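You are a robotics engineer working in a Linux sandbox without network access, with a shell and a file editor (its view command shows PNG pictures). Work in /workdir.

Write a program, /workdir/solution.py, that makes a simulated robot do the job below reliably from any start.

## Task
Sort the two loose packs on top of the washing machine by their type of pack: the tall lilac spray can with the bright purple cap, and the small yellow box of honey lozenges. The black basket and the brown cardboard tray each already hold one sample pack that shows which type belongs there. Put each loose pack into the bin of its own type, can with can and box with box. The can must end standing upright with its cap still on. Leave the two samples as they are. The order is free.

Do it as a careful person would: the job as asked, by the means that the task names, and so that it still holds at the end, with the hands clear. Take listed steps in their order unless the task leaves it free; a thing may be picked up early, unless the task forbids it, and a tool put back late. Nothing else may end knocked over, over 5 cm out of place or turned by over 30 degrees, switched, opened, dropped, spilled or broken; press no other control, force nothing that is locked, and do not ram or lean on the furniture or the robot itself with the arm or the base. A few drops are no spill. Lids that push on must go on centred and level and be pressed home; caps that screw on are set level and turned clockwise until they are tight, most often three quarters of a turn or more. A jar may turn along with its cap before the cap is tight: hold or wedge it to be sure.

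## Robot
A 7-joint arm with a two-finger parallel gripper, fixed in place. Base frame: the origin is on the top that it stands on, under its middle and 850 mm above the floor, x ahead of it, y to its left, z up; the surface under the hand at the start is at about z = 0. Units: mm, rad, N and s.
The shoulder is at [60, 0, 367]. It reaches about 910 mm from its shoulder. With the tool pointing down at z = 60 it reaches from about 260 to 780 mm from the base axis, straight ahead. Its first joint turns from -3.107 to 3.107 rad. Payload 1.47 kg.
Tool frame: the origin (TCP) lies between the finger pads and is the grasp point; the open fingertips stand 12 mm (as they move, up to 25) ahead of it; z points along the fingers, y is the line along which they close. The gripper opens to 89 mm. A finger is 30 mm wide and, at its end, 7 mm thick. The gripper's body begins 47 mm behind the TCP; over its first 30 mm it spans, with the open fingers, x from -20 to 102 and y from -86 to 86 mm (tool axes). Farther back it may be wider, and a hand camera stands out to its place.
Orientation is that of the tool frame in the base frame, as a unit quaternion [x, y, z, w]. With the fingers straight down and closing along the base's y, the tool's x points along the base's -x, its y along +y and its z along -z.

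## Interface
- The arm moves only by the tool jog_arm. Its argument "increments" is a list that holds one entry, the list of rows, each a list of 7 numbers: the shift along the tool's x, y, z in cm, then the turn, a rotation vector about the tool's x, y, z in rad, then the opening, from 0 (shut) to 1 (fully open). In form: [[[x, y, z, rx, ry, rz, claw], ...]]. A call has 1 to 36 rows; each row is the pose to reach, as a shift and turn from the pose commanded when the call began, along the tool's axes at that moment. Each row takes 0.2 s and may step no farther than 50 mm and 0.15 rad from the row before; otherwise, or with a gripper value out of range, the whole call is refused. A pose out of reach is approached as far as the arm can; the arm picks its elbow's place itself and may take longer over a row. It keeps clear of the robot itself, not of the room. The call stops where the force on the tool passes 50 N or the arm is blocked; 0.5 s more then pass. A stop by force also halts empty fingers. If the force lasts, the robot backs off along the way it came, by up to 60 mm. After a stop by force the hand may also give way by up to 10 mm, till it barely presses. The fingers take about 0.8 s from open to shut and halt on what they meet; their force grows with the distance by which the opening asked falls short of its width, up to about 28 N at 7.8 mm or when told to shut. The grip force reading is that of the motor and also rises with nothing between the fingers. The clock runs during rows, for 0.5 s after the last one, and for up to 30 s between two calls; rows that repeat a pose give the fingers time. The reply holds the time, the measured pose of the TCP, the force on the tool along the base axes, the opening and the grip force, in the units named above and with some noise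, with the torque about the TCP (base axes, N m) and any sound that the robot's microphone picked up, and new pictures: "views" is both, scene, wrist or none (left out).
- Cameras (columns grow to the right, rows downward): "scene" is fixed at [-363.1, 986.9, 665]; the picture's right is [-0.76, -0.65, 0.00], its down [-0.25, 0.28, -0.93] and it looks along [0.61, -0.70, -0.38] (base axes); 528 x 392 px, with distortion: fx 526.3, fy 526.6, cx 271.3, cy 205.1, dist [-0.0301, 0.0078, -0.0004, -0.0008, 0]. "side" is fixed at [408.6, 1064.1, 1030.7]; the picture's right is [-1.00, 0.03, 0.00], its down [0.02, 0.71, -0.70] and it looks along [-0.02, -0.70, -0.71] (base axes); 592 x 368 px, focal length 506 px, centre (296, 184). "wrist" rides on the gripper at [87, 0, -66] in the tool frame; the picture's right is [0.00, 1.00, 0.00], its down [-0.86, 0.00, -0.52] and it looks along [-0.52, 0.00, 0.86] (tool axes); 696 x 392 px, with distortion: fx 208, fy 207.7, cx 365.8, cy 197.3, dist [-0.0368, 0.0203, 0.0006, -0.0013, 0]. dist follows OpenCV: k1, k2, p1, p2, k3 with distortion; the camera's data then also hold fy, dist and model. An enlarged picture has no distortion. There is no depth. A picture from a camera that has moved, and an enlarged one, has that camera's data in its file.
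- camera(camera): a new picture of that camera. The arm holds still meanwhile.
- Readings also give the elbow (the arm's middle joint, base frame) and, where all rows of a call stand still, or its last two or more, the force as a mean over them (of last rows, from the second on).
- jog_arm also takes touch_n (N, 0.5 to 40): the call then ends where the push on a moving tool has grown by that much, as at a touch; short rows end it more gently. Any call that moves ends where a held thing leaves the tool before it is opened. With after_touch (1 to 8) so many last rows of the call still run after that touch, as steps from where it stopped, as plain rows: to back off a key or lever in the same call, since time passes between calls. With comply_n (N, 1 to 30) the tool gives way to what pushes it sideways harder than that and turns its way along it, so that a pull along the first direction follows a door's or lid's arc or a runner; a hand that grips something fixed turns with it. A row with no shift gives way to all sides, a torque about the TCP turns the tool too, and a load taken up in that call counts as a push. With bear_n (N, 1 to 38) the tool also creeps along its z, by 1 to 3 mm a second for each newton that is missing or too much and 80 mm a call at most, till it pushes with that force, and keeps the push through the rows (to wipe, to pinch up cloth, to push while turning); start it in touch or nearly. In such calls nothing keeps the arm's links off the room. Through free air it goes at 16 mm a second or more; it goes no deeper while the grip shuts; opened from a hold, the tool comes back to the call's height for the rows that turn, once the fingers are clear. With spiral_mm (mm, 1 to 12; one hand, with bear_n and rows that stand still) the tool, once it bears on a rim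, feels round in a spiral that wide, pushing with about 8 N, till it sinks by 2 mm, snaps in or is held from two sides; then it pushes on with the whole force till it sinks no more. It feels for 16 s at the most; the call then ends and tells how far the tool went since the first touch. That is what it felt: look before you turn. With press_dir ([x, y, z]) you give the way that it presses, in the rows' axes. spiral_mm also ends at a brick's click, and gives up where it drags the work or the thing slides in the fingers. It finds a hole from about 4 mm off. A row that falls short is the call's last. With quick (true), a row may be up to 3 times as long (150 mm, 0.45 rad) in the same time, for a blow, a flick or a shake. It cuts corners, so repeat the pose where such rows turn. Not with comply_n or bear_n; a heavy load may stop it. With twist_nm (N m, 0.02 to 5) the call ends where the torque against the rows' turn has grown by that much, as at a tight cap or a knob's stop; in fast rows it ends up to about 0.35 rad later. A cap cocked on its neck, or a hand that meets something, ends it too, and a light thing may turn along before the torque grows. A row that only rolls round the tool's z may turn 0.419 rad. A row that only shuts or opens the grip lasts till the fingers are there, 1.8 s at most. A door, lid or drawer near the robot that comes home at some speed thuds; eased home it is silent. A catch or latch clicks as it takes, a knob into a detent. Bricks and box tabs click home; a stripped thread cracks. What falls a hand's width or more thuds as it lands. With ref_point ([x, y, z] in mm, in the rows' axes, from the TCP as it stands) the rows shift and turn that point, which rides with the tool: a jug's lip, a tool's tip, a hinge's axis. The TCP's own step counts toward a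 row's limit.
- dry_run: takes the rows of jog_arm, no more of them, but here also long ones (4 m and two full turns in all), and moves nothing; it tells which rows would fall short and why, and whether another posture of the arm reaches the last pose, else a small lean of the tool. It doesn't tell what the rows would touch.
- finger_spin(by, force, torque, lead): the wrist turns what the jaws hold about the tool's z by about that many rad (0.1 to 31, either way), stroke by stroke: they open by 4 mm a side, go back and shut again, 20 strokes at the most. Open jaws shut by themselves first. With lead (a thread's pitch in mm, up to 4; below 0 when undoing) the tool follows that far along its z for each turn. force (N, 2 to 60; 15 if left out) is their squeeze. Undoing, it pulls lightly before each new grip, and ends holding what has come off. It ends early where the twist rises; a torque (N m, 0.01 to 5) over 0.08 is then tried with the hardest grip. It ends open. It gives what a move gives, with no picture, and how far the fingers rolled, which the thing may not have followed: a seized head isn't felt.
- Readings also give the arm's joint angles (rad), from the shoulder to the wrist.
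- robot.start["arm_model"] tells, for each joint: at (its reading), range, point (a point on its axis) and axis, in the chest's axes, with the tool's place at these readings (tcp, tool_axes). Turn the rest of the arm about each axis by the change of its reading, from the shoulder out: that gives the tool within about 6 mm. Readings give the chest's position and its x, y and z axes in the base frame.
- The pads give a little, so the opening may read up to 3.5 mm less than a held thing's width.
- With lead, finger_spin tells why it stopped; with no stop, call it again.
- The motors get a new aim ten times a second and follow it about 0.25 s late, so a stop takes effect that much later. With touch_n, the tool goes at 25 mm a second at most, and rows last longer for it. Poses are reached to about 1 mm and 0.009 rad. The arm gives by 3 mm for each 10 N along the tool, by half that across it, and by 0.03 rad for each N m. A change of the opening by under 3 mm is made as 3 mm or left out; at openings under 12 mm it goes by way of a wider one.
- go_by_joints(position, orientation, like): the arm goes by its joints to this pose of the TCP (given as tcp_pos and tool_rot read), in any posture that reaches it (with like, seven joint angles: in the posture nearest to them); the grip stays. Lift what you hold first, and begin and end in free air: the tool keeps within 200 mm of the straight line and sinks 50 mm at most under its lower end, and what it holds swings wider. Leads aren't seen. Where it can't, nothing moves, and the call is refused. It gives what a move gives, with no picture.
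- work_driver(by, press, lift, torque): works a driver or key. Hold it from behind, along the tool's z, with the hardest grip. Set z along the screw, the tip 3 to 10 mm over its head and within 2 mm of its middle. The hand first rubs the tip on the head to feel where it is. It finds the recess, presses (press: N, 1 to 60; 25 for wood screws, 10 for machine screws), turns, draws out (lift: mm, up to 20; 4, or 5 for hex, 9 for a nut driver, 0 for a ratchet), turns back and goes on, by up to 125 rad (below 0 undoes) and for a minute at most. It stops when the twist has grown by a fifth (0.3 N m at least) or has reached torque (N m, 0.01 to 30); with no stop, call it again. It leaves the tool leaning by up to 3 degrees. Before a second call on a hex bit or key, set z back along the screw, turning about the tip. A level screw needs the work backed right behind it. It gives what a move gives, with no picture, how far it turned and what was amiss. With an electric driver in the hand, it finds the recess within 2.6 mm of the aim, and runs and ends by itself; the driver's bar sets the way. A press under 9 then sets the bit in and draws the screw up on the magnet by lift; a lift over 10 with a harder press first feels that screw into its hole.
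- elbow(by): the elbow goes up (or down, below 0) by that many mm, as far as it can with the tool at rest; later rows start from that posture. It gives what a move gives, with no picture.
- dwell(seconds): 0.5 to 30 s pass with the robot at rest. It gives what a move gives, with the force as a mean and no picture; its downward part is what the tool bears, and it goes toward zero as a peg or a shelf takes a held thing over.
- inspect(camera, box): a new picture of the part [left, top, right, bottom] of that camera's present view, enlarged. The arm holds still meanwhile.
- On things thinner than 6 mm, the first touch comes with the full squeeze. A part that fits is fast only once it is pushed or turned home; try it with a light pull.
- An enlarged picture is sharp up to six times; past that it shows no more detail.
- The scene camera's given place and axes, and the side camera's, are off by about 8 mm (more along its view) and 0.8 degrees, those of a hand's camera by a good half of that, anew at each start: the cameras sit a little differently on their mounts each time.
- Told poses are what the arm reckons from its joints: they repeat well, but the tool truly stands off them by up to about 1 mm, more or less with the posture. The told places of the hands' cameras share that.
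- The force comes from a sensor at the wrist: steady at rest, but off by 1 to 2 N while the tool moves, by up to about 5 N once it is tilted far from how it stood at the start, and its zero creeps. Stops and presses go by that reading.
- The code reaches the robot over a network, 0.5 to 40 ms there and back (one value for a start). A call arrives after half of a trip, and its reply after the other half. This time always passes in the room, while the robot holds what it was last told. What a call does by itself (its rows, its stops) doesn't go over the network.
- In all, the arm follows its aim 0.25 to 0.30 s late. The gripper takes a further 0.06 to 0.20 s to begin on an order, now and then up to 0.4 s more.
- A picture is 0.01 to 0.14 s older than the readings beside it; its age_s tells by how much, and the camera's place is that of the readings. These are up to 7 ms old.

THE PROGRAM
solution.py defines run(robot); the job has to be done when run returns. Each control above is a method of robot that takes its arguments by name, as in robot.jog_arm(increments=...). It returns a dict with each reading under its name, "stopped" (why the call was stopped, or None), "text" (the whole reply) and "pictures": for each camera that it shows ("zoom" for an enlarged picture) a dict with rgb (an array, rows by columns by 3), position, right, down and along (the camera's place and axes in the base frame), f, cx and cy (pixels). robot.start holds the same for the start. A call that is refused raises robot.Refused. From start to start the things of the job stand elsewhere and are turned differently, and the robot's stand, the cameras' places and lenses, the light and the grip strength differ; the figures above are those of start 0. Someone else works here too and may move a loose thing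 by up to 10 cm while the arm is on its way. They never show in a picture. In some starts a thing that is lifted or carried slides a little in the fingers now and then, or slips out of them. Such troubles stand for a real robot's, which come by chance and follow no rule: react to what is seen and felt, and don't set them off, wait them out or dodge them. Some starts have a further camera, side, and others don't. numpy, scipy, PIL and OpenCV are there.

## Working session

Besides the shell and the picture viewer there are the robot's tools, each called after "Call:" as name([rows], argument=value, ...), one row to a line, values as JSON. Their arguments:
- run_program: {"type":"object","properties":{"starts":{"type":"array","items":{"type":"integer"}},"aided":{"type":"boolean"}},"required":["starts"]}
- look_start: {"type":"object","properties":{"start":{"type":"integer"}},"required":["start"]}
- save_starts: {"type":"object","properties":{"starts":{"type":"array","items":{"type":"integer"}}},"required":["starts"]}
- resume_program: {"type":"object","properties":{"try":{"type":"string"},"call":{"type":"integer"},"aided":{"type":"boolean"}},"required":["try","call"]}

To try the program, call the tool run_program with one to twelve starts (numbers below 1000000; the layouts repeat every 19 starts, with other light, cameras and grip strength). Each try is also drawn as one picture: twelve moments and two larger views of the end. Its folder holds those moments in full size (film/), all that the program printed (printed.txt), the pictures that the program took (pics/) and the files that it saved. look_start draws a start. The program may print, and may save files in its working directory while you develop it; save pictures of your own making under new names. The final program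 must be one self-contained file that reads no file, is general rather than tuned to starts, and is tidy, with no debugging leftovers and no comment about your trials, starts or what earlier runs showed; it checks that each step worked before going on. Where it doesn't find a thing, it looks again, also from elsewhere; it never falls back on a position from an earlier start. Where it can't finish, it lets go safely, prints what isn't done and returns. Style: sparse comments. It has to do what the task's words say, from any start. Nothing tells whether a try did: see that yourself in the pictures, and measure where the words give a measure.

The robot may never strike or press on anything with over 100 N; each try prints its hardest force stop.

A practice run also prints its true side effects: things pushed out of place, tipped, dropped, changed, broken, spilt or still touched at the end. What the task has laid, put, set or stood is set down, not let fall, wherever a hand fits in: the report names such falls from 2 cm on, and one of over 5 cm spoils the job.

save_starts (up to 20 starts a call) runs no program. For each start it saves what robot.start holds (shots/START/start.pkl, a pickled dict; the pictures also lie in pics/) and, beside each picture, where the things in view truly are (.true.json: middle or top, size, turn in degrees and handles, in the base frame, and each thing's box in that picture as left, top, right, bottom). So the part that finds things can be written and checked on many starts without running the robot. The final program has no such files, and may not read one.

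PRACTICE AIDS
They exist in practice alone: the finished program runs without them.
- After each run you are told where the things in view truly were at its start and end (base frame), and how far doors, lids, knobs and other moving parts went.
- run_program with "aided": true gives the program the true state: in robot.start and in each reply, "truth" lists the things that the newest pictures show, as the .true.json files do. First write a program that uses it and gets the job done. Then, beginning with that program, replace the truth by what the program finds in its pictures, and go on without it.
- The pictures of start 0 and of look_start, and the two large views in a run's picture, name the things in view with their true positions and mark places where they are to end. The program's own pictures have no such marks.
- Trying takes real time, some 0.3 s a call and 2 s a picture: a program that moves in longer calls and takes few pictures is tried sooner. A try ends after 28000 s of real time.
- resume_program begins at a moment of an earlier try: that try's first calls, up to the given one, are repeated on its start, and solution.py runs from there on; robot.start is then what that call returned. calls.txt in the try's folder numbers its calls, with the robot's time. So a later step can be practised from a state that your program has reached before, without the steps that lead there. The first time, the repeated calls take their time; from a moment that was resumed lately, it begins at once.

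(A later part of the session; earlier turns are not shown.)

```bash
cd /workdir && cat src/a_arm.py src/b_world.py
```

```text
"""Sort the loose spray can and lozenge box into the bins that hold their samples.

Lengths are in mm. A pose is a 4 x 3 array whose rows are its x, y, z axes and its origin.
"""
import itertools
from contextlib import suppress
from dataclasses import dataclass, field

import cv2
import numpy as np
from scipy.spatial import ConvexHull
from scipy.spatial.transform import Rotation

# ---------------------------------------------------------------- poses and kinematics

UP = np.array([0.0, 0.0, 1.0])
JOINT_OFFSETS = [(60, 367), (0, 0), (0, 293), (52.5, 0), (-77.5, 342.5), (0, 0), (-76, 97)]
FLANGE_TO_TCP = 149.8
JOINT_LOW = np.array([-3.054, -2.024, -3.054, -0.052, -3.054, -1.658, -3.054])
JOINT_HIGH = np.array([3.054, 2.059, 3.054, 3.159, 3.054, 3.106, 3.054])
FULL_OPENING = 88.8


def unit(v):
    return v / np.maximum(np.linalg.norm(v, axis=-1, keepdims=True), 1e-9)


def wrap(angle, period=2 * np.pi):
    return (angle + period / 2) % period - period / 2


def heading(angle):
    return np.stack([np.cos(angle), np.sin(angle), np.zeros_like(angle)], -1)


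def yaw_of(pose):
    return np.arctan2(pose[..., 0, 1], pose[..., 0, 0])


def make_pose(x, z, origin):
    x, z, origin = np.broadcast_arrays(x, z, origin)
    return np.stack([x, np.cross(z, x), z, origin], -2).astype(float)


def level_pose(x, y, yaw, z=0.0):
    return make_pose(heading(np.asarray(yaw, float)), UP, np.stack(np.broadcast_arrays(x, y, z), -1))


def to_world(points, pose):
    return points @ pose[..., :3, :] + pose[..., 3:, :]


def to_local(points, pose):
    return (points - pose[..., 3:, :]) @ np.swapaxes(pose[..., :3, :], -1, -2)


def compose(inner, outer):
    pose = inner @ outer[..., :3, :]
    pose[..., 3, :] += outer[..., 3, :]
    return pose


def invert(pose):
    axes = np.swapaxes(pose[..., :3, :], -1, -2)
    return np.concatenate([axes, -pose[..., 3:, :] @ axes], -2)


def shifted(pose, by):
    pose = pose.copy()
    pose[..., 3, :] += by
    return pose


def turn_between(a, b):
    return Rotation.from_matrix(np.swapaxes(b[..., :3, :], -1, -2) @ a[..., :3, :]).as_rotvec()


def moved(pose, shift, turn):
    axes = pose[..., :3, :] @ np.swapaxes(Rotation.from_rotvec(turn).as_matrix(), -1, -2)
    return np.concatenate([axes, (pose[..., 3, :] + shift)[..., None, :]], -2)


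def link_poses(q):
    """Poses of the seven links for each row of joint angles; the last one is the tool's."""
    poses = np.empty((len(q), 7, 4, 3))
    cos, sin = np.cos(q), np.sin(q)
    x, y, z = np.eye(3)
    origin = np.zeros(3)
    for j, (dx, dz) in enumerate(JOINT_OFFSETS):
        origin = origin + dx * x + dz * z
        c, s = cos[:, j, None], sin[:, j, None]
        if j % 2:
            x, z = c * x - s * z, s * x + c * z
        else:
            x, y = c * x + s * y, c * y - s * x
        for row, value in enumerate((x, y, z, origin)):
            poses[:, j, row] = value
    poses[:, 6, :2] *= -1
    poses[:, 6, 3] += FLANGE_TO_TCP * z
    return poses


def jacobian(links):
    axes = links[:, range(7), [2, 1, 2, 1, 2, 1, 2]]
    levers = (links[:, 6:, 3] - links[:, :, 3]) / 300
    return np.concatenate([np.cross(axes, levers), axes], -1)


def tool_pose(q):
    return link_poses(np.reshape(q, (-1, 7)))[:, 6].reshape(*np.shape(q)[:-1], 4, 3)


def joint_step(q, target, damping=1e-5):
    """The smallest joint motion towards a tool pose, which is how the arm follows rows, and the miss."""
    links = link_poses(q)
    tool, jac = links[:, 6], jacobian(links)
    turn = 0.5 * np.cross(tool[:, :3], target[..., :3, :]).sum(1)
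    error = np.concatenate([(target[..., 3, :] - tool[:, 3]) / 300, turn], -1)
    gram = np.swapaxes(jac, 1, 2) @ jac + damping * np.eye(6)
    miss = np.abs(error).max(1) + ((tool[:, :3] * target[..., :3, :]).sum((1, 2)) < 1)
    return (jac @ np.linalg.solve(gram, error[..., None]))[..., 0], miss


def swivel_direction(q):
    """The joint motion that leaves the tool at rest."""
    jac = jacobian(link_poses(q))
    return unit(np.stack([(-1) ** j * np.linalg.det(np.delete(jac, j, 1)) for j in range(7)], -1))


# ---------------------------------------------------------------- shapes for clearance


def chain(radius, *points, gap=None):
    balls = [(*points[0], radius)]
        count = int(np.ceil(np.linalg.norm(np.subtract(b, a)) / (gap or 1.1 * radius)))
        balls += [(*p, radius) for p in np.linspace(a, b, count + 1)[1:]]
    return balls


ARM_BALLS = [np.array(balls, float) for balls in (
    chain(50, (0, 0, 0)),
    chain(49, (0, 70, 0), (0, 70, 105), (0, 40, 135), (0, 0, 160)),
    chain(47, (0, 0, -90), (10, 0, -45), (52, 15, 0)),
    chain(46, (0, -65, 0), (-80, -62, 80), (-78, 0, 115), (-78, 0, 165)),
    chain(40, (0, -5, -135), (0, -45, -85), (0, -52, 0)),
    chain(45, (0, 8, 1), (-79, 0, 1), (-76, 0, 40)))]


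def finger_reach(opening):
    return np.interp(opening, (24, 53, 89), (25, 22, 12))


def hand_balls(opening):
    tip = finger_reach(opening)
    knuckle = np.interp(opening, (0, 24, 53, 89), (53, 64, 76, 86))
    knuckle_z = np.interp(opening, (24, 53, 89), (-45, -53, -68))
    balls = [(0, 0, -165, 42), (0, -48, -165, 15), (-42, 0, -96, 27), (92, 0, -76, 22), (58, 0, -103, 13)]
    for side in (-1, 1):
        pad = side * (opening / 2 + 5)
        balls += [(0, 16 * side, -122, 39), (0, 27 * side, -88, 33), (0, 37 * side, -64, 21),
                  (0, 12 * side, -64, 21), (0, side * (knuckle - 8), knuckle_z, 10),
                  (0, side * (knuckle + opening / 2) / 2, (knuckle_z + tip - 38) / 2, 13),
                  (0, pad + 5 * side, tip - 38, 14), (0, pad, tip - 20, 13),
                  (-9, pad, tip - 6, 7.5), (9, pad, tip - 6, 7.5)]
    return np.array(balls, float)


def solid(pose, half, z_range, corner=0.0, taper=0.0, wall=0.0, margin=0.0):
    """An upright prism with rounded corners; hollow if it has a wall thickness."""
    return (*pose[3, :2], *pose[0, :2], half[0] - corner, half[1] - corner, corner,
            *z_range, taper, wall / 2, margin)


def solid_gaps(points, radii, solids):
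    """Smallest gap between each set of balls and each solid."""
    x, y, z = np.ascontiguousarray(np.moveaxis(points, -1, 0), np.float32)
    radii = np.asarray(radii, np.float32)
    gaps = np.empty((len(points), len(solids)), np.float32)
    for k, values in enumerate(solids):
        cx, cy, cos, sin, hx, hy, corner, low, high, taper, wall, margin = map(float, values)
        u = np.abs((x - cx) * cos + (y - cy) * sin) - hx
        v = np.abs((y - cy) * cos - (x - cx) * sin) - hy
        side = box_distance(u, v) - corner
        if taper:
            side += taper * np.maximum(high - z, 0)
        if wall:
            side = np.abs(side + wall) - wall
        gaps[:, k] = (box_distance(side, np.maximum(z - high, low - z)) - radii).min(1) - margin
    return gaps


def box_distance(u, v):
    a, b = np.maximum(u, 0), np.maximum(v, 0)
    return np.sqrt(a * a + b * b) + np.minimum(np.maximum(u, v), 0)


def ball_gaps(a, radii_a, b, radii_b):
    square = (a * a).sum(-1)[:, :, None] + (b * b).sum(-1)[:, None] - 2 * a @ np.swapaxes(b, 1, 2)
    return (np.sqrt(np.maximum(square, 0)) - radii_a[:, None] - radii_b).min((1, 2))


PLATE = solid(level_pose(0, 32, 0), (141, 170), (0, 100))
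MAST = solid(level_pose(-105, 160, 0), (33, 33), (0, 2000), 33)
COLUMN = solid(level_pose(60, 0, 0), (52, 52), (0, 370), 52)
TABLE = solid(level_pose(0, 0, 0), (3000, 3000), (-1000, 0))

# ---------------------------------------------------------------- motion planning

COMFORT = 25.0
SOFT_LOW = JOINT_LOW + [0.12, 0.12, 0.12, 0.5, 0.12, 0.12, 0.06]
SOFT_HIGH = JOINT_HIGH - [0.12, 0.12, 0.12, 0.08, 0.12, 0.12, 0.06]
MM_PER_RAD_TO_LIMIT = np.array([100, 100, 100, 100, 100, 100, 150])
JOINT_WEIGHT = np.array([1.2, 1.2, 1.0, 1.0, 0.7, 0.7, 0.45])
NO_GRIP = level_pose(0, 0, 0)


class NoWay(Exception):
    def __str__(self):
        return "no clear motion was found"


@dataclass
class Space:
    """What the arm, with its present opening and load, has to keep clear of."""
    solids: list
    opening: float
    load: np.ndarray = None
    keep_level: bool = False
    arm_solids: list = field(default_factory=list)
    load_solids: list = field(default_factory=list)

    def __post_init__(self):
        self.balls = ARM_BALLS + [hand_balls(self.opening)]

    def hand_gaps(self, tool):
        hand = self.balls[6]
        return solid_gaps(to_world(hand[:, :3], tool), hand[:, 3], self.solids + [PLATE, COLUMN, TABLE])

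    def gaps(self, q, grip=NO_GRIP):
        """Clearances in mm for joint angles of any shape; grips go with its first axis."""
        flat = q.reshape(-1, 7)
        links = link_poses(flat)
        points = [to_world(balls[:, :3], links[:, j]) for j, balls in enumerate(self.balls)]

        def part(a, b):
            return np.concatenate(points[a:b], 1), np.concatenate([x[:, 3] for x in self.balls[a:b]])

        gaps = [solid_gaps(*part(1, 6), self.solids + self.arm_solids + [TABLE]) - 6,
                solid_gaps(*part(6, 7), self.solids + [TABLE]),
                solid_gaps(*part(1, 7), [MAST]) - 12,
                solid_gaps(*part(3, 7), [PLATE, COLUMN]) - 5,
                ball_gaps(*part(0, 2), *part(4, 7)) - 8,
                ball_gaps(*part(2, 4), *part(6, 7)) - 8,
                ball_gaps(*part(4, 5), points[6][:, 2:], self.balls[6][2:, 3]) - 5,
                np.minimum(flat - SOFT_LOW, SOFT_HIGH - flat) * MM_PER_RAD_TO_LIMIT]
        if self.load is not None:
            load = to_world(self.load[:, :3], compose(spread(grip, len(flat)), links[:, 6])), self.load[:, 3]
            gaps += [solid_gaps(*load, self.solids + self.load_solids + [PLATE, COLUMN, MAST]),
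                     ball_gaps(*part(0, 5), *load) - 10]
        return np.column_stack(gaps).reshape(*q.shape[:-1], -1)

    def rate(self, paths, grips=NO_GRIP, leaving=False):
        """Cost of joint paths by how tight they are; when leaving, a gap may begin below zero."""
        gaps = self.gaps(paths, grips)
        floor = np.minimum(gaps[:, :1] - 1.5, 0) if leaving else 0
        tight = tightness(gaps)
        travel = 300 * np.linalg.norm(np.diff(paths, axis=1) * JOINT_WEIGHT, axis=-1)
        risk = 3 * (tight[:, 1:] * travel).sum(1) + 600 * tight.max(1)
        return np.where((gaps > floor).all((1, 2)), risk + travel.sum(1), np.inf)


def spread(grips, count):
    grips = grips.reshape(-1, 4, 3)
    return grips.repeat(count // len(grips), 0)


def tightness(gaps):
    return (np.maximum(1 - gaps / COMFORT, 0) ** 2 + 2 * np.maximum(1 - gaps / 10, 0) ** 2).sum(-1)


def joint_distance(a, b):
    return 300 * np.linalg.norm((a - b) * JOINT_WEIGHT, axis=-1)


def solve_postures(targets, near, rng):
    """One posture for each tool pose, from random guesses about the given one, and which are valid."""
    q = near + rng.normal(size=(len(targets), 7)) * rng.choice([0.3, 0.8, 1.6], (len(targets), 1))
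    for damping in np.geomspace(0.05, 1e-4, 16):
        q[:, ::2] = wrap(q[:, ::2])
        q[:, 1::2] = np.clip(q, SOFT_LOW + 0.1, SOFT_HIGH - 0.1)[:, 1::2]
        step, miss = joint_step(q, targets, damping)
        q += step / np.maximum(np.abs(step).max(1, keepdims=True) / 0.7, 1)
    return q, (miss < 0.004) & (q > SOFT_LOW).all(1) & (q < SOFT_HIGH).all(1)


def track(q, poses):
    """Joint paths that the arm takes through rows of tool poses, and how far it can follow them."""
    path, sound = [q], [np.ones(len(q), bool)]
    for target in np.swapaxes(poses, 0, 1):
        for _ in range(2):
            step, miss = joint_step(q, target)
            q = q + np.clip(step, -0.5, 0.5)
        sound.append(sound[-1] & (miss < 0.02) & (np.abs(q - path[-1]).max(1) < 0.3))
        path.append(q)
    return np.stack(path, 1), np.stack(sound, 1)


def straight_poses(start, end, steps):
    shift, turn = end[..., 3, :] - start[..., 3, :], turn_between(start, end)
    return np.stack([moved(start, shift * k / steps, turn * k / steps) for k in range(1, steps + 1)], -3)


def slide(space, q, targets, grips=NO_GRIP, steps=7, leaving=False):
    """Where straight moves of the tool end, and their cost."""
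    paths, sound = track(q, straight_poses(tool_pose(q), targets, steps))
    return paths[:, -1], np.where(sound[:, -1], space.rate(paths, grips, leaving), np.inf)


def connect(space, starts, goals, grips, rng, knots=14, rounds=16):
    """Bend joint paths away from everything near; returns them finely divided, with their costs."""
    n, inner = len(goals), np.arange(knots)
    starts = np.broadcast_to(starts, goals.shape)
    share = np.linspace(0, 1, knots + 2)[:, None]
    bulge = rng.normal(size=(n, 1, 7)) * rng.choice([0.0, 0.25, 0.5], (n, 1, 1))
    paths = starts[:, None] + share * (goals - starts)[:, None] + np.sin(np.pi * share) * bulge
    ends = tool_pose(paths[:, [0, -1]])[:, :, 3]
    line = (ends[:, :1] + share[1:-1] * (ends[:, 1:] - ends[:, :1]))[:, :, None]

    def lean(tool):
        held = compose(spread(grips, tool.size // 12), tool.reshape(-1, 4, 3))
        return held[:, 2, :2].reshape(*tool.shape[:-2], 2) * space.keep_level

    for limit in np.geomspace(0.35, 0.04, rounds):
        probes = paths[:, 1:-1, None] + 0.01 * np.eye(8, 7, -1)
        tool = tool_pose(probes)
        gaps = space.gaps(probes, grips)
        active = gaps[:, :, :1] < 40
        strain = np.concatenate([active * (40 - gaps) / 28, 2.5 * lean(tool),
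                                 (tool[..., 3, :] - line) / (700 if space.load is None else 300)], -1)
        slope = (strain[:, :, 1:] - strain[:, :, :1]) / 0.01
        swivel = swivel_direction(((paths[:, 1:] + paths[:, :-1]) / 2).reshape(-1, 7)).reshape(n, -1, 7, 1)
        metric = (knots + 1) * (np.diag(JOINT_WEIGHT ** 2) + 3 * swivel * np.swapaxes(swivel, 2, 3))
        pull = (metric @ np.diff(paths, axis=1)[..., None])[..., 0]
        gradient = (slope @ strain[:, :, 0, :, None])[..., 0] + pull[:, :-1] - pull[:, 1:]
        hessian = np.zeros((n, knots, knots, 7, 7))
        hessian[:, inner, inner] = (slope @ np.swapaxes(slope, 2, 3) + metric[:, 1:] + metric[:, :-1]
                                    + 0.4 / limit * np.eye(7))
        hessian[:, inner[1:], inner[:-1]] = hessian[:, inner[:-1], inner[1:]] = -metric[:, 1:-1]
        hessian = np.swapaxes(hessian, 2, 3).reshape(n, 7 * knots, 7 * knots)
        step = np.linalg.solve(hessian, gradient.reshape(n, -1, 1))
        step /= np.maximum(np.abs(step).max(1, keepdims=True) / limit, 1)
        paths[:, 1:-1] -= step.reshape(n, knots, 7)

    paths = divide(paths, 5)
    level = np.linalg.norm(lean(tool_pose(paths)), axis=-1).max(1) < 0.4
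    return paths, np.where(level, space.rate(paths, grips, leaving=True), np.inf)


def divide(paths, parts):
    share = np.arange(parts)[:, None] / parts
    fine = paths[:, :-1, None] + share * np.diff(paths, axis=1)[:, :, None]
    return np.concatenate([fine.reshape(len(paths), -1, 7), paths[:, -1:]], 1)


def shortlist(cost, postures, count, repeat_cost=250):
< truncated lines 367-460 >
... for name, pose in world.items()
              if name != "taps" and name not in skip]
    return things + room_solids(world["taps"], max(margin, 10))


# ---------------------------------------------------------------- grasps and placements

STANDOFF = 95.0
APPROACH_PLAY = {"can": 35.0, "box": 26.0}
RELEASE_PLAY = {"can": 28.0, "box": 11.0}
WITHDRAWAL = 92.0
OVER_RIM = 24.0
ROOMINESS = {("box", "basket"): 1, ("can", "tray"): 2}
# Degrees that the fingers point down, and mm over the can's middle; the further ones suit a lying can.
CAN_GRIPS = [(2, 25), (2, 40), (10, 30), (19, 42), (27, 44)]
LYING_CAN_GRIPS = [(2, 5), (12, 10), (2, -20), (2, -50), (-20, 0), (-20, -40)]


def grip_options(pack, pose):
    """Poses of the pack in the tool's frame, the cost of each, and the width between the pads."""
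    x, y, z = np.eye(3)
    tools, costs = [], []
    if pack == "can":
        choices = CAN_GRIPS if is_upright(pose) else CAN_GRIPS + LYING_CAN_GRIPS
        for (degrees, height), camera in itertools.product(choices, (1, -1)):
            pitch = np.radians(degrees)
            along = np.cos(pitch) * x - np.sin(pitch) * z
            tools.append(make_pose(camera * np.cross(along, y), along, height * z - 5 * along))
            costs.append(900 * abs(pitch - 0.15) + 1200 * (camera < 0) + 30 * max(25 - height, 0))
        return invert(np.array(tools)), np.array(costs), 2 * CAN_RADIUS
    tall = np.argmax(np.abs(pose[:3, 2]))
    across, lengthwise = sorted({0, 1, 2} - {tall}, key=lambda axis: BOX_HALF[axis])
    width = 2 * BOX_HALF[across]
    up, ahead = np.eye(3)[tall] * np.sign(pose[tall, 2]), np.eye(3)[lengthwise]
    tilts = (-24, -12, 0, 8, 16, 24) if across == 1 else range(-60, 61, 12)
    for tilt, depth in itertools.product(np.radians(tilts), (35, 29, 23)):
        along = np.sin(tilt) * ahead - np.cos(tilt) * up
        sunk = min(depth, 2 * BOX_HALF[tall] - 5 - 15 * abs(np.sin(tilt)))
        tips = (BOX_HALF[tall] - sunk) * up + 12 * np.sin(tilt) * ahead
        tools.append(make_pose(np.cos(tilt) * ahead + np.sin(tilt) * up, along, tips - finger_reach(width) * along))
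        costs.append(300 * abs(tilt) + 7 * (35 - depth) ** 2)
    return invert(np.array(tools)), np.array(costs), width


def twins(pack, pose):
    """Poses in which the pack may be taken: those that look the same, and a box rocked by the fingers."""
    if pack == "can":
        return compose(level_pose(0, 0, np.radians(range(0, 360, 5))), pose)
    tall = np.argmax(np.abs(pose[:3, 2]))
    poses = [pose, moved(pose, 0, np.pi * pose[tall])]
    if tall == 1:
        return np.array(poses)
    rock = np.cross(pose[1], UP)
    return np.array([moved(p, 20 * np.cross(UP, rock) * angle + 8 * abs(angle) * UP, rock * angle)
                     for p in poses for angle in (0, -0.13, 0.13, -0.26, 0.26)])


def resting_ways(pack, site):
    """Poses in which the pack may be set down, and their costs; on the washer it is to be taken again."""
    if pack == "box":
        ways = np.array(stances(pack) + [moved(pose, 0, [np.pi, 0, 0]) for pose in stances(pack)])
        return ways, np.tile((0, 0 if site in BINS else 8000, 0), 2)
    upright, lying = stances(pack)
    ways = np.array([upright] if site in BINS else [upright, lying, moved(lying, 0, [np.pi, 0, 0])])
    return ways, 8000 * (ways[:, 2, 2] < 0.5)


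def within_reach(tool):
    return np.linalg.norm(tool[:, 3] - 247 * tool[:, 2] - [60, 0, 367], axis=1) < 720


def draw(score, group, count, rng, softness):
    """Indices of entries with a low score, spread over the groups."""
    usable = np.flatnonzero(np.isfinite(score))
    if not len(usable):
        return usable
    score, group = score[usable], group[usable]
    lowest = np.full(group.max() + 1, np.inf)
    np.minimum.at(lowest, group, score)
    weight = np.exp((lowest[group] - score) / softness)
    weight *= np.exp((score.min() - lowest[group]) / 1500) / np.bincount(group, weight)[group]
    return rng.choice(usable, count, p=weight / weight.sum())


@dataclass
class Visits:
    """Ways to a contact pose and away from it, as the postures before, at and after it."""
    before: np.ndarray
    at: np.ndarray
    after: np.ndarray
    grip: np.ndarray
    cost: np.ndarray

    def __getitem__(self, i):
        return Visits(self.before[i], self.at[i], self.after[i], self.grip[i], self.cost[i])


@dataclass
class Plan:
    handling: "Handling"
    cost: float
    grip: np.ndarray
    travel: np.ndarray
    pick: Visits
    carry: np.ndarray
    place: Visits


class Handling:
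    """Plans how one pack gets from where it is into a bin, or onto the washer's free top."""

    def __init__(self, world, pack, site, width, rng):
        self.world, self.pack, self.site, self.width, self.rng = world, pack, site, width, rng
        if site in BINS:
            self.floor, self.half = shifted(world[site], BIN_FLOOR * UP), BINS[site].half
            self.rise = BINS[site].height + OVER_RIM - BIN_FLOOR
        else:
            self.floor, self.half, self.rise = compose(level_pose(0, -330, 0), world["taps"]), (260, 210), 50
        balls, near = load_balls(pack), obstacles(world, 1, [pack])
        opening = min(width + APPROACH_PLAY[pack], FULL_OPENING)
        self.travel = Space(obstacles(world, 10, hollow=False), opening)
        self.approach = Space(near, opening, arm_solids=[thing_solid(pack, world[pack], 5)])
        self.hold = Space(near, width, balls)
        self.carry = Space(obstacles(world, 7, [pack]), width, balls, pack == "can" and is_upright(world[pack]),
                           load_solids=[TABLE])
        self.release = Space(near, min(width + RELEASE_PLAY[pack], FULL_OPENING))

    def hand_cost(self, space, tools):
        cost = np.full(len(tools), np.inf)
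        usable = within_reach(tools) & (tools[:, 2, 2] < 0.02)
        gaps = space.hand_gaps(tools[usable])
        cost[usable] = np.where(gaps.min(1) > 0, 1500 * tightness(gaps), np.inf)
        return cost

    def postures(self, space, tools, near):
        if not len(tools):
            raise NoWay
        q, valid = solve_postures(tools, near, self.rng)
        valid &= space.gaps(q).min(1) > 0
        if not valid.any():
            raise NoWay
        return q[valid], valid

    def picks(self, near, grips, grip_cost, count):
        poses = twins(self.pack, self.world[self.pack])
        grip, twin = np.indices((len(grips), len(poses))).reshape(2, -1)
        tools = compose(invert(grips[grip]), poses[twin])
        cost = grip_cost[grip] + 3000 * np.abs(tools[:, 1, 2])
        drawn = draw(cost + self.hand_cost(self.approach, tools), grip, count, self.rng, 600)
        q, valid = self.postures(self.approach, tools[drawn], near)
        grip, tools, cost = grip[drawn[valid]], tools[drawn[valid]], cost[drawn[valid]]
        before, way_in = slide(self.approach, q, shifted(tools, -STANDOFF * tools[:, 2]))
        slant = self.rng.choice([0, 0, 0.25, 0.7], len(q))
        lift = UP + slant[:, None] * heading(self.rng.uniform(-np.pi, np.pi, len(q)))
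        lift *= self.rng.choice([45, 60, 100, 140], (len(q), 1))
        after, way_out = slide(self.hold, q, shifted(tools, lift), grips[grip], leaving=True)
        ends = self.travel.rate(before[:, None]) + self.carry.rate(after[:, None], grips[grip])
        return Visits(before, q, after, grip, cost + way_in + way_out + ends + 1500 * slant)

    def rests(self, grips, count):
        """Tool poses that set the pack down with room to spare, their grips and their costs."""
        rng, balls = self.rng, load_balls(self.pack)
        ways, way_cost = resting_ways(self.pack, self.site)
        grip, way = np.indices((len(grips), len(ways))).reshape(2, -1)
        downward = np.flatnonzero(compose(invert(grips[grip]), ways[way])[:, 2, 2] < 0.02)
        if not len(downward):
            raise NoWay
        drawn = rng.choice(downward, 12 * count)
        grip, way = grip[drawn], way[drawn]
        spots = rng.uniform(-1, 1, (len(grip), 3)) * [*np.subtract(self.half, 45), np.pi]
        solids = obstacles(self.world, 1, [self.pack], hollow=self.site in BINS) + [PLATE]
        for size, jitter in ((3 * count, 1.0), (3 * count, 0.4), (count, 0.0)):
            rests = compose(ways[way], compose(level_pose(*spots.T), self.floor))
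            tools = compose(invert(grips[grip]), rests)
            room = solid_gaps(to_world(balls[:, :3], rests), balls[:, 3], solids).min(1)
            room = np.minimum(room, (self.half - np.abs(spots[:, :2])).min(1))
            cost = way_cost[way] + 1500 * tightness(room[:, None] / ROOMINESS.get((self.pack, self.site), 3))
            score = np.where(room > 4, cost + self.hand_cost(self.release, tools), np.inf)
            sector = (wrap(spots[:, 2]) // (np.pi / 4) + 4).astype(int)
            drawn = draw(score - way_cost[way], 9 * (len(ways) * grip + way) + sector, size, rng, 200)
            if not len(drawn):
                raise NoWay
            grip, way = grip[drawn], way[drawn]
            spots = spots[drawn] + rng.normal(size=(size, 3)) * [6, 6, 0.1] * jitter
        return tools[drawn], grip, cost[drawn]

    def places(self, near, grips, count):
        tools, grip, cost = self.rests(grips, count)
        q, valid = self.postures(self.release, tools, near)
        tools, grip, cost, n = tools[valid], grip[valid], cost[valid], len(q)
        over = shifted(tools, self.rise * UP)
        back = -tools[:, 2]
        if self.pack == "box":
            back = unit(back + UP * self.rng.choice([0, 9], (n, 1)))
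            lean = self.rng.choice([0, 0.2, 0.35], (n, 1))
            away = yaw_of(self.world["taps"]) + self.rng.normal(0, 0.7, n)
            over = moved(over, 30 * lean * UP, lean * heading(away))
        before, way_in = slide(self.hold, q, over, grips[grip], steps=10)
        after, way_out = slide(self.release, q, shifted(tools, WITHDRAWAL * back))
        return Visits(before, q, after, grip, cost + way_in + way_out + self.carry.rate(before[:, None], grips[grip]))

    def plan(self, q, grips, grip_cost=None, count=2000):
        """The cheapest whole motion; without costs of grips, the one grip is already taken."""
        if grip_cost is None:
            picks = Visits(q[None], q[None], q[None], np.zeros(1, int), np.zeros(1))
        else:
            picks = self.picks(q, grips, grip_cost, count)
        picks = picks[shortlist(picks.cost + 1.5 * joint_distance(picks.before, q), picks.at, 300, 20)]
        used, picks.grip = np.unique(picks.grip, return_inverse=True)
        grips = grips[used]
        places = self.places(picks.after[self.rng.integers(len(picks.cost), size=count)], grips, count)
        i, j = np.nonzero((picks.grip[:, None] == places.grip) & np.isfinite(places.cost))
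        guess = (picks.cost[i] + places.cost[j] + 1.5 * joint_distance(picks.before[i], q)
                 + 2 * joint_distance(picks.after[i], places.before[j]))
        best = shortlist(guess, np.hstack([picks.at[i], places.at[j]]), 16)
        picks, places = picks[i[best]], places[j[best]]
        carries, cost = connect(self.carry, picks.after, places.before, grips[picks.grip], self.rng)
        travels = carries[:, :1]
        if grip_cost is not None:
            travels, travel_cost = connect(self.travel, q, picks.before, NO_GRIP, self.rng)
            cost += travel_cost
        cost += picks.cost + places.cost
        k = shortlist(cost, places.at, 1)[0]
        return Plan(self, cost[k], grips[picks.grip[k]], travels[k], picks[k], carries[k], places[k])

    def descent(self, q, grip, way, withdrawal, count=300):
        """The pack's poses on its way down, moved a little to where the latest estimates leave most room."""
        jitter = self.rng.normal(size=(count, 4)) * (6, 6, 0, 0.06) * self.rng.uniform(0, 1, (count, 1))
        way = [moved(pose, jitter[:, :3], jitter[:, 3:] * UP) for pose in way]
        q, cost = np.array([q] * count), 10 * np.linalg.norm(jitter, axis=1)
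        for poses in way:
            tools = compose(invert(grip), poses)
            q, step_cost = slide(self.hold, q, tools, grip, leaving=True)
            cost += step_cost
        cost += slide(self.release, q, shifted(tools, withdrawal), leaving=True)[1]
        best = shortlist(cost, q, 1)[0]
        return [poses[best] for poses in way]


def way_out(world, held, q, width, rng, count=600):
    """The end of a straight move that brings the hand clear of everything; None if it is clear already."""
    load = load_balls(held) if held else None
    grip = compose(world[held], invert(tool_pose(q))) if held else NO_GRIP
    near = Space(obstacles(world, 1, [held]), width, load, load_solids=[TABLE])
    free = Space(obstacles(world, 10, [held], hollow=False), width if held else FULL_OPENING, load, load_solids=[TABLE])
    if free.gaps(q[None], grip).min() > 6:
        return None
    tool = tool_pose(q)
    biases = np.array([0 * UP, 30 * UP, -30 * tool[2], 3 * UP, -3 * tool[2]])
    directions = unit(biases[rng.integers(len(biases), size=count)] + rng.normal(size=(count, 3)) * (1, 1, 0.4))
    targets = shifted(np.array([tool] * count), directions * rng.uniform(20, 170, (count, 1)))
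    ends, cost = slide(near, np.array([q] * count), targets, grip, steps=12, leaving=True)
    cost += 3000 * tightness(free.gaps(ends, grip) - 8)
    return targets[np.argmin(cost)] if np.isfinite(cost).any() else None


def way_to_view(solids, q, opening, mount, points, worth, earlier, rng, count=1500):
    """A path to a posture from which the wrist camera sees as much of the points' worth as it can."""
    space = Space(solids, opening)
    slope = rng.uniform(0.7, 1.55, (count, 1))
    along = heading(rng.uniform(-np.pi, np.pi, count)) * np.cos(slope) - UP * np.sin(slope)
    aim = np.average(points, 0, worth) + rng.normal(size=(count, 3)) * (60, 60, 0)
    cameras = make_pose(unit(np.cross(along, rng.normal(size=(count, 3)))), along,
                        aim - along * rng.uniform(280, 480, (count, 1)))
    goals, valid = solve_postures(compose(invert(mount), cameras), q, rng)
    goals, cameras = goals[valid], cameras[valid]
    if not len(goals):
        raise NoWay
    x, y, z = np.moveaxis(to_local(points, cameras), -1, 0)
    framed = (np.abs(x) < 1.3 * z) & (y > -0.8 * z) & (y < np.where(np.abs(x) < 0.3 * z, 0.6, 0.15) * z)
    sights = points[:, None] + np.linspace(0.1, 0.8, 12)[:, None] * (cameras[:, None, None, 3] - points[:, None])
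    blocked = solid_gaps(sights.reshape(-1, 12, 3), np.zeros(12), [PLATE, COLUMN, MAST]).min(1) < 10
    cost = (framed & ~blocked.reshape(framed.shape)) @ -worth
    for position in earlier:
        cost += 10 * np.maximum(200 - np.linalg.norm(cameras[:, 3] - position, axis=1), 0)
    best = shortlist(cost + space.rate(goals[:, None]) + 1.5 * joint_distance(goals, q), goals, 10)
    paths, path_cost = connect(space, q, goals[best], NO_GRIP, rng)
    return paths[shortlist(cost[best] + path_cost, goals[best], 1)[0]], space
```

```bash
cd /workdir && cat src/d_motion.py src/e_job.py
```

```text
# ---------------------------------------------------------------- moving the robot


class Interrupted(Exception):
    """A step did not end as planned, so the job has to be looked at anew."""


class Arm:
    def __init__(self, robot):
        self.robot, self.reading = robot, robot.start
        self.opening = FULL_OPENING

    @property
    def q(self):
        return np.array(self.reading["joint angles"], float)

    @property
    def tool(self):
        return tool_pose(self.q)

    @property
    def width(self):
        return self.reading["grip_width"]

    def jog(self, poses, **options):
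        """Run rows through these tool poses; returns why the call was stopped, if it was."""
        here, claw = self.tool, float(np.clip(self.opening / FULL_OPENING, 0, 1))
        shifts = (poses[:, 3] - here[3]) @ here[:3].T / 10
        turns = turn_between(here, poses) @ here[:3].T
        rows = [[*map(float, shift), *map(float, turn), claw] for shift, turn in zip(shifts, turns)]
        self.reading = self.robot.jog_arm(increments=[rows], views="none", **options)
        return self.reading["stopped"]

    def set_opening(self, opening):
        self.opening = opening
        self.jog(np.array([self.tool] * 2))

    def wait(self, seconds):
        self.reading = self.robot.dwell(seconds=seconds)

    def move(self, target, stride=20.0, **options):
        """Go straight to a tool pose; returns why it stopped short, if it did."""
        while True:
            here = self.tool
            length = max(np.linalg.norm(target[3] - here[3]), 250 * np.linalg.norm(turn_between(here, target)))
            poses = straight_poses(here, target, int(length / stride) + 1)
            stopped = self.jog(poses[:36], **options)
            if stopped or len(poses) <= 36:
                return stopped

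    def go(self, target, stride=20.0, **options):
        stopped = self.move(target, stride, **options)
        if stopped or np.linalg.norm(self.tool[3] - target[3]) > 6:
            raise Interrupted(stopped or "the arm fell short")

    def swivel(self, posture):
        """Bring the elbow round to the given posture while the tool stays where it is."""
        for _ in range(4):
            q = self.q
            direction = swivel_direction(q[None])[0]
            amount = (posture - q) @ direction
            if abs(amount) < 0.1:
                return
            like = track((q + np.clip(amount, -0.3, 0.3) * direction)[None], self.tool[None, None])[0][0, -1]
            try:
                self.reading = self.robot.go_by_joints(position=self.reading["tcp_pos"],
                                                       orientation=self.reading["tool_rot"], like=like.tolist())
            except self.robot.Refused:
                return
            if self.reading["stopped"]:
                raise Interrupted(self.reading["stopped"])
            if np.abs(self.q - q).max() < 0.02:
                return

    def follow(self, path, space, grip=NO_GRIP):
        """Follow a joint path by rows, setting the elbow right wherever the rows would stray from it."""
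        path = pace(path, 26.0 if space.load is None else 18.0)
        poses, planned = tool_pose(path), space.gaps(path, grip)
        floor = np.minimum(np.maximum(np.minimum(planned, COMFORT) - 9, 0), planned - 3)

        def clear_rows(first):
            rows = slice(first + 1, first + 15)
            ahead, sound = (x[0, 1:] for x in track(self.q[None], poses[None, rows]))
            good = sound & (space.gaps(ahead, grip) > floor[rows]).all(1)
            good[3:] &= np.abs(ahead - path[rows]).max(1)[3:] < 0.35
            return len(good) if good.all() else np.argmin(good)

        done = 0
        while done < len(path) - 1:
            if clear_rows(done) < min(8, len(path) - 1 - done):
                self.swivel(path[done])
            count = max(clear_rows(done), int(np.abs(self.q - path[done]).max() < 0.12))
            if not count:
                raise Interrupted("the elbow is off its path")
            stopped = self.jog(poses[done + 1:done + 1 + count])
            done += count
            if stopped or np.linalg.norm(self.tool[3] - poses[done, 3]) > 10:
                raise Interrupted(stopped or "the arm fell short")
        self.swivel(path[-1])


def pace(path, stride):
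    """Postures along a path, one for each row."""
    poses = tool_pose(path)
    steps = np.max([np.linalg.norm(np.diff(poses[:, 3], axis=0), axis=1),
                    260 * np.linalg.norm(turn_between(poses[:-1], poses[1:]), axis=1),
                    200 * np.abs(np.diff(path, axis=0)).max(1)], 0)
    along = np.concatenate([[0], np.cumsum(steps + 1e-6)])
    marks = np.linspace(0, along[-1], int(along[-1] / stride) + 2)
    return np.column_stack([np.interp(marks, along, joint) for joint in path.T])


# ---------------------------------------------------------------- the job

PACKS = ("box", "can")
SQUEEZE = {"box": 3.5, "can": 9.0}
HOVER = 22.0
MOST_STEPS = 24
MOST_SEARCHES = 4


def differs(a, b, shift, turn):
    return np.linalg.norm(a[3] - b[3]) > shift or np.linalg.norm(turn_between(a, b)) > turn


def lowest_point(pack, pose):
    if pack == "can":
        return pose[3, 2] - CAN_HEIGHT / 2 * abs(pose[2, 2]) - CAN_RADIUS * np.hypot(*pose[2, :2])
    return pose[3, 2] - np.abs(pose[:3, 2]) @ BOX_HALF


class Job:
    def __init__(self, robot):
        self.robot, self.arm, self.rng = robot, Arm(robot), np.random.default_rng(0)
        pictures = robot.start["pictures"]
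        self.cameras = [camera for camera in ("scene", "side", "wrist") if camera in pictures]
        self.scene = Scene(pictures["scene"], self.rng)
        self.mount = compose(camera_pose(pictures["wrist"]), invert(self.arm.tool))
        self.viewpoints, self.held_width = [], None
        self.scene.update(pictures, self.arm.q, self.arm.width)

    # -------- knowing where things are

    def look(self):
        pictures = {camera: self.robot.camera(camera=camera)["pictures"][camera] for camera in self.cameras}
        self.scene.update(pictures, self.arm.q, self.arm.width)

    @property
    def world(self):
        """What has been seen; unseen taps are taken to be right behind the bins."""
        return {"taps": compose(level_pose(-160, 75, 0), self.scene.wall_side())} | self.scene.world

    def known(self, name):
        return name in self.scene.poses and name not in self.scene.missed

    def bin_for(self, pack):
        world = self.world
        for other, name in itertools.product(sorted(PACKS, key=lambda p: p != pack), BINS):
            sample_name = "sample " + other
            if sample_name in world and name in world and inside(name, world[name], world[sample_name][3:])[0]:
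                return name if other == pack else next(b for b in BINS if b != name)
        return None

    def is_sorted(self, pack):
        name, world = self.bin_for(pack), self.world
        if pack == self.scene.held or not self.known(pack) or name not in world:
            return False
        pose = world[pack]
        return inside(name, world[name], pose[3:], 15)[0] and (pack == "box" or pose[2, 2] > 0.99)

    def survey(self, wanted):
        """Look down on the washer from a new place, most of all at the wanted things."""
        self.get_clear()
        world, points, worth = self.world, [], []
        for name in SHAPES:
            if self.known(name):
                marks = np.concatenate([part.points for part in SHAPES[name]])
                marks = to_world(marks[self.rng.integers(len(marks), size=8)], world[name])
            elif name == "taps":
                marks = to_world(self.rng.uniform((-70, 0, 170), (70, 220, 170), (8, 3)), world["taps"])
            else:
                marks = to_world(self.rng.uniform((-280, -560, 30), (280, -40, 90), (8, 3)), world["taps"])
            points += list(marks)
            worth += [250.0 if name in wanted else 80.0] * 8
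        solids = obstacles(world, 15 if self.viewpoints else 30, hollow=False)
        if not all(self.known(name) for name in ("can", "basket")) or "sample can" not in world:
            solids.append(solid(compose(level_pose(0, -300, 0), world["taps"]), (330, 330), (0, CAN_HEIGHT)))
        path, space = way_to_view(solids, self.arm.q, self.arm.width, self.mount, np.array(points), np.array(worth),
                                  self.viewpoints, self.rng)
        self.arm.follow(path, space)
        self.viewpoints.append(compose(self.mount, self.arm.tool)[3])
        self.look()

    def find(self, names):
        """Look from further places until the wrist camera has borne out the named things."""
        for _ in range(MOST_SEARCHES):
            wanted = [name for name in names if name not in self.scene.sighted or not self.known(name)]
            if not wanted:
                return
            self.survey(wanted)

    def check_unchanged(self, plan):
        world, planned = self.world, plan.handling.world
        if self.scene.held:
            self.check_grip()
            if differs(self.scene.poses[self.scene.held], plan.grip, 12, 0.15):
                raise Interrupted("the pack has slid in the fingers")
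        elif not self.known(plan.handling.pack):
            raise Interrupted("the pack is not where it was")
        for name in set(world) - {self.scene.held}:
            if name not in planned or differs(world[name], planned[name], 14, 0.2):
                raise Interrupted(f"the {name} is not where it was")

    def check_grip(self):
        if abs(self.arm.width - self.held_width) > 5 or self.arm.width < self.arm.opening + 1.2:
            raise Interrupted("the pack is not between the pads")

    # -------- planning

    def best_plan(self, pack, site, world, q, tries=3):
        if pack == self.scene.held:
            grips, costs, width = self.scene.poses[pack][None], None, self.held_width
        else:
            grips, costs, width = grip_options(pack, world[pack])
        handling, plans = Handling(world, pack, site, width, self.rng), []
        for attempt in range(3 * tries):
            if len(plans) >= tries and min(plan.cost for plan in plans) < 2500 * attempt:
                break
            with suppress(NoWay):
                plans.append(handling.plan(q, grips, costs))
        return min(plans, key=lambda plan: plan.cost, default=None)

    def choose(self, packs):
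        """The next transfer: the box first unless the can is in its way, by way of the washer's top if need be."""
        world, q = self.world, self.arm.q
        first = self.best_plan(packs[0], self.bin_for(packs[0]), world, q)
        if len(packs) > 1 and (first is None or first.cost > 7000):
            other = self.best_plan(packs[1], self.bin_for(packs[1]), world, q)
            if other:
                later = world | {packs[1]: compose(other.grip, tool_pose(other.place.at))}
                second = self.best_plan(packs[0], self.bin_for(packs[0]), later, other.place.after)
                if first is None or (second and second.cost < 0.7 * first.cost):
                    return other
        if first is None or first.cost > 25000:
            detour = self.best_plan(packs[0], "washer", world, q)
            if detour and (first is None or detour.cost < 0.3 * first.cost):
                return detour
        if first is None:
            raise NoWay
        return first

    # -------- acting

    def get_clear(self):
        for _ in range(2):
            target = way_out(self.world, self.scene.held, self.arm.q, self.arm.width, self.rng)
            if target is None:
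                return
            self.arm.go(target, 12)

    def travel(self, plan, path, space):
        """Follow a planned path, with looks on the way in case something has moved or slid."""
        steps = np.linalg.norm(np.diff(tool_pose(path)[:, 3], axis=0), axis=1)
        left = np.append(np.cumsum(steps[::-1])[::-1], 0)
        stops = [np.argmax(left < length) for length in (750, 400, 130) if left[0] > length + 100]
        for first, last in itertools.pairwise([0, *stops, len(path) - 1]):
            self.arm.follow(path[first:last + 1], space, plan.grip)
            self.look()
            self.check_unchanged(plan)

    def pick(self, plan):
        arm, handling, pack = self.arm, plan.handling, plan.handling.pack
        arm.set_opening(handling.travel.opening)
        self.travel(plan, plan.travel, handling.travel)
        relative = compose(tool_pose(plan.pick.at), invert(handling.world[pack]))
        for back in (45, 0):
            target = compose(relative, self.world[pack])
            arm.go(shifted(target, -back * target[2]), 8, touch_n=8)
            self.look()
            self.check_unchanged(plan)
        target = compose(relative, self.world[pack])
        if differs(target, arm.tool, 1.5, 0.03):
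            arm.go(target, 5)
        arm.set_opening(handling.width - SQUEEZE[pack])
        self.held_width = handling.width
        self.scene.take(pack, plan.grip)
        self.check_grip()
        arm.go(shifted(arm.tool, tool_pose(plan.pick.after)[3] - tool_pose(plan.pick.at)[3]), 12)
        self.look()
        self.check_unchanged(plan)

    def place(self, plan):
        arm, pack = self.arm, plan.handling.pack
        self.travel(plan, plan.carry, plan.handling.carry)
        over, rest = (compose(plan.grip, tool_pose(q)) for q in (plan.place.before, plan.place.at))
        withdrawal = tool_pose(plan.place.after)[3] - tool_pose(plan.place.at)[3]
        way = [over, shifted(rest, HOVER * UP), rest]
        for stage in range(2):
            handling = Handling(self.world, pack, plan.handling.site, self.held_width, self.rng)
            grip = self.scene.poses[pack]
            way = handling.descent(arm.q, grip, way, withdrawal)
            for pose in way[:-1]:
                arm.go(compose(invert(grip), pose), 6, touch_n=5)
            way = way[-2:]
            if not stage:
                self.look()
                self.check_grip()
        self.touch_down(compose(invert(grip), way[-1]), handling.floor[3, 2])
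        self.release(handling.release.opening)
        arm.go(shifted(arm.tool, withdrawal), 10)
        self.look()

    def touch_down(self, rest, floor):
        """Lower the pack until the floor bears it, and see that it stands as it should."""
        arm, pack = self.arm, self.scene.held
        if not arm.move(rest, 2, touch_n=3):
            arm.move(shifted(rest, -12 * UP), 1, touch_n=3)
        self.check_grip()
        if pack == "can" or arm.tool[3, 2] > rest[3, 2] + 4:
            self.look()
            if lowest_point(pack, self.world[pack]) > floor + 4:
                arm.move(shifted(arm.tool, (-15 - arm.tool[3, 2] + rest[3, 2]) * UP), 1, touch_n=4)
                self.check_grip()
            if pack == "can" and self.world[pack][2, 2] < 0.995:
                raise Interrupted("the can leans in the fingers")

    def release(self, opening):
        tool = self.arm.tool
        self.arm.set_opening(opening)
        self.scene.put(tool)

    def recover(self):
        """After a step went wrong, see what is still in the hand and where everything is now."""
        if self.scene.held and self.arm.width < min(self.arm.opening + 1.2, self.held_width - 1.5):
            self.scene.forget(self.scene.held)
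            self.arm.wait(2.0)
        self.look()

    def step(self):
        """Do the next transfer; returns False once there is nothing more to be done."""
        if self.scene.held:
            packs = [self.scene.held]
        else:
            if not self.viewpoints:
                self.survey(SHAPES)
                self.find(SHAPES)
            self.find([*PACKS, *BINS])
            packs = [pack for pack in PACKS if self.known(pack) and not self.is_sorted(pack)
                     and self.bin_for(pack) in self.world]
        if not packs:
            return False
        self.get_clear()
        plan = self.choose(packs)
        if not self.scene.held:
            self.pick(plan)
        self.place(plan)
        return True

    def finish(self):
        if self.scene.held:
            self.arm.move(shifted(self.arm.tool, -400 * UP), 4, touch_n=3)
            self.release(self.arm.width + RELEASE_PLAY[self.scene.held])
        with suppress(Interrupted, NoWay):
            self.survey(PACKS)


def run(robot):
    job = Job(robot)
    for _ in range(MOST_STEPS):
        try:
            if not job.step():
                break
        except (Interrupted, NoWay, robot.Refused) as trouble:
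            print("Looking again:", trouble)
            job.recover()
    job.finish()
    for pack in PACKS:
        print(f"The {pack} is in its bin." if job.is_sorted(pack) else f"Not done: the {pack} is not seen in its bin.")
```

```bash
cd /workdir && tail -12 src/a_arm.py; sed -n 1,90p src/b_world.py
```

```text
def shortlist(cost, postures, count, repeat_cost=250):
    """The cheapest entries, passing over those whose postures are much like an earlier one's."""
    cost, chosen = cost.copy(), []
    while len(chosen) < count and np.isfinite(cost).any():
        chosen.append(np.argmin(cost))
        cost += repeat_cost * (np.abs(postures - postures[chosen[-1]]).max(1) < 0.7)
        cost[chosen[-1]] = np.inf
    if not chosen:
        raise NoWay
    return np.array(chosen)

# ---------------------------------------------------------------- the things and the room

CAN_RADIUS, CAN_HEIGHT, CAP_HEIGHT, SAMPLE_CAN_HEIGHT = 27.0, 245.0, 50.0, 201.0
BOX_HALF = np.array([42.5, 12.0, 35.0])
SAMPLE_BOX_HALF = np.array([50.0, 15.0, 45.0])
BIN_FLOOR = 4.0
TAP_SPACING, TAP_HEIGHT = 140.0, 170.0


@dataclass
class Bin:
    half: tuple
    height: float
    corner: float
    taper: float
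    wall: float


BINS = {"tray": Bin((150.0, 80.0), 35.0, 11.0, 0.02, 4.0),
        "basket": Bin((125.0, 74.5), 118.0, 33.0, 0.145, 6.0)}
HALF_SIZES = {"can": np.array([CAN_RADIUS, CAN_RADIUS, CAN_HEIGHT / 2]),
              "sample can": np.array([CAN_RADIUS, CAN_RADIUS, SAMPLE_CAN_HEIGHT / 2]),
              "box": BOX_HALF, "sample box": SAMPLE_BOX_HALF}
CORNERS = np.array(list(itertools.product((-1.0, 1.0), repeat=3)))


def ring(radius, z, count=24):
    return heading(np.arange(count) * 2 * np.pi / count) * radius + z * UP


def load_balls(pack):
    if pack == "can":
        z = CAN_HEIGHT / 2
        rim = [(*p, 5) for p in ring(CAN_RADIUS - 3, 4 - z, 8)]
        return np.array(chain(CAN_RADIUS + 1, (0, 0, 27 - z), (0, 0, z - 20)) + rim)
    core = [(x, 0, z, 13) for x in (-30, -10, 10, 30) for z in (-23, 0, 23)]
    return np.array(core + [(*p, 5) for p in CORNERS * (BOX_HALF - 3)])


def stances(name):
    """The ways in which a pack can rest, as poses of its middle over the origin; upright first."""
    x, y, z = np.eye(3)
    axes = [(x, z), (-z, x)] if name.endswith("can") else [(x, z), (x, y), (-z, x)]
    poses = [make_pose(a, b, np.zeros(3)) for a, b in axes]
    return [shifted(pose, UP * (np.abs(pose[:3, 2]) @ HALF_SIZES[name])) for pose in poses]


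def is_upright(pose):
    return pose[2, 2] > 0.97


def thing_solid(name, pose, margin, hollow=True):
    if name in BINS:
        b = BINS[name]
        if hollow:
            return solid(pose, b.half, (0, b.height), b.corner, b.taper, b.wall, margin)
        return solid(pose, b.half, (0, b.height), b.corner, b.taper, margin=margin)
    half = HALF_SIZES[name]
    if name.endswith("can") and is_upright(pose):
        return solid(pose, half, (0, pose[3, 2] + half[2]), CAN_RADIUS, margin=margin)
    along = pose[np.argmax(np.hypot(pose[:3, 0], pose[:3, 1]) * half)]
    frame = level_pose(*pose[3, :2], np.arctan2(along[1], along[0]))
    extent = np.abs(to_local(to_world(CORNERS * half, pose), frame)).max(0)
    return solid(frame, extent, (0, extent[2]), margin=margin)


def room_solids(taps, margin):
    """Furniture about the taps' frame: x runs along the wall towards the dryer, y into the wall."""
    blocks = [((-2000, 2000), (55, 900), (0, 2000)),        # wall
              ((-90, 90), (-12, 60), (0, 195)),             # taps and hoses
              ((-135, 135), (40, 60), (0, 262)),            # panel behind the taps
              ((-2000, 2000), (-170, 900), (508, 2000)),    # shelf and what stands on it
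              ((-2000, -270), (-110, 60), (0, 2000)),       # shelf bracket and sink tap
              ((-2000, -315), (-620, 60), (0, 70)),         # sink
              ((410, 2000), (-620, 60), (0, 70))]           # things on the dryer
    solids = []
    for x, y, z in blocks:
        middle = compose(level_pose(np.mean(x), np.mean(y), 0), taps)
        solids.append(solid(middle, (np.ptp(x) / 2 + margin, np.ptp(y) / 2 + margin), z))
    return solids


def obstacles(world, margin, skip=(), hollow=True):
    things = [thing_solid(name, pose, margin, hollow) for name, pose in world.items()
              if name != "taps" and name not in skip]
    return things + room_solids(world["taps"], max(margin, 10))


# ---------------------------------------------------------------- grasps and placements
```

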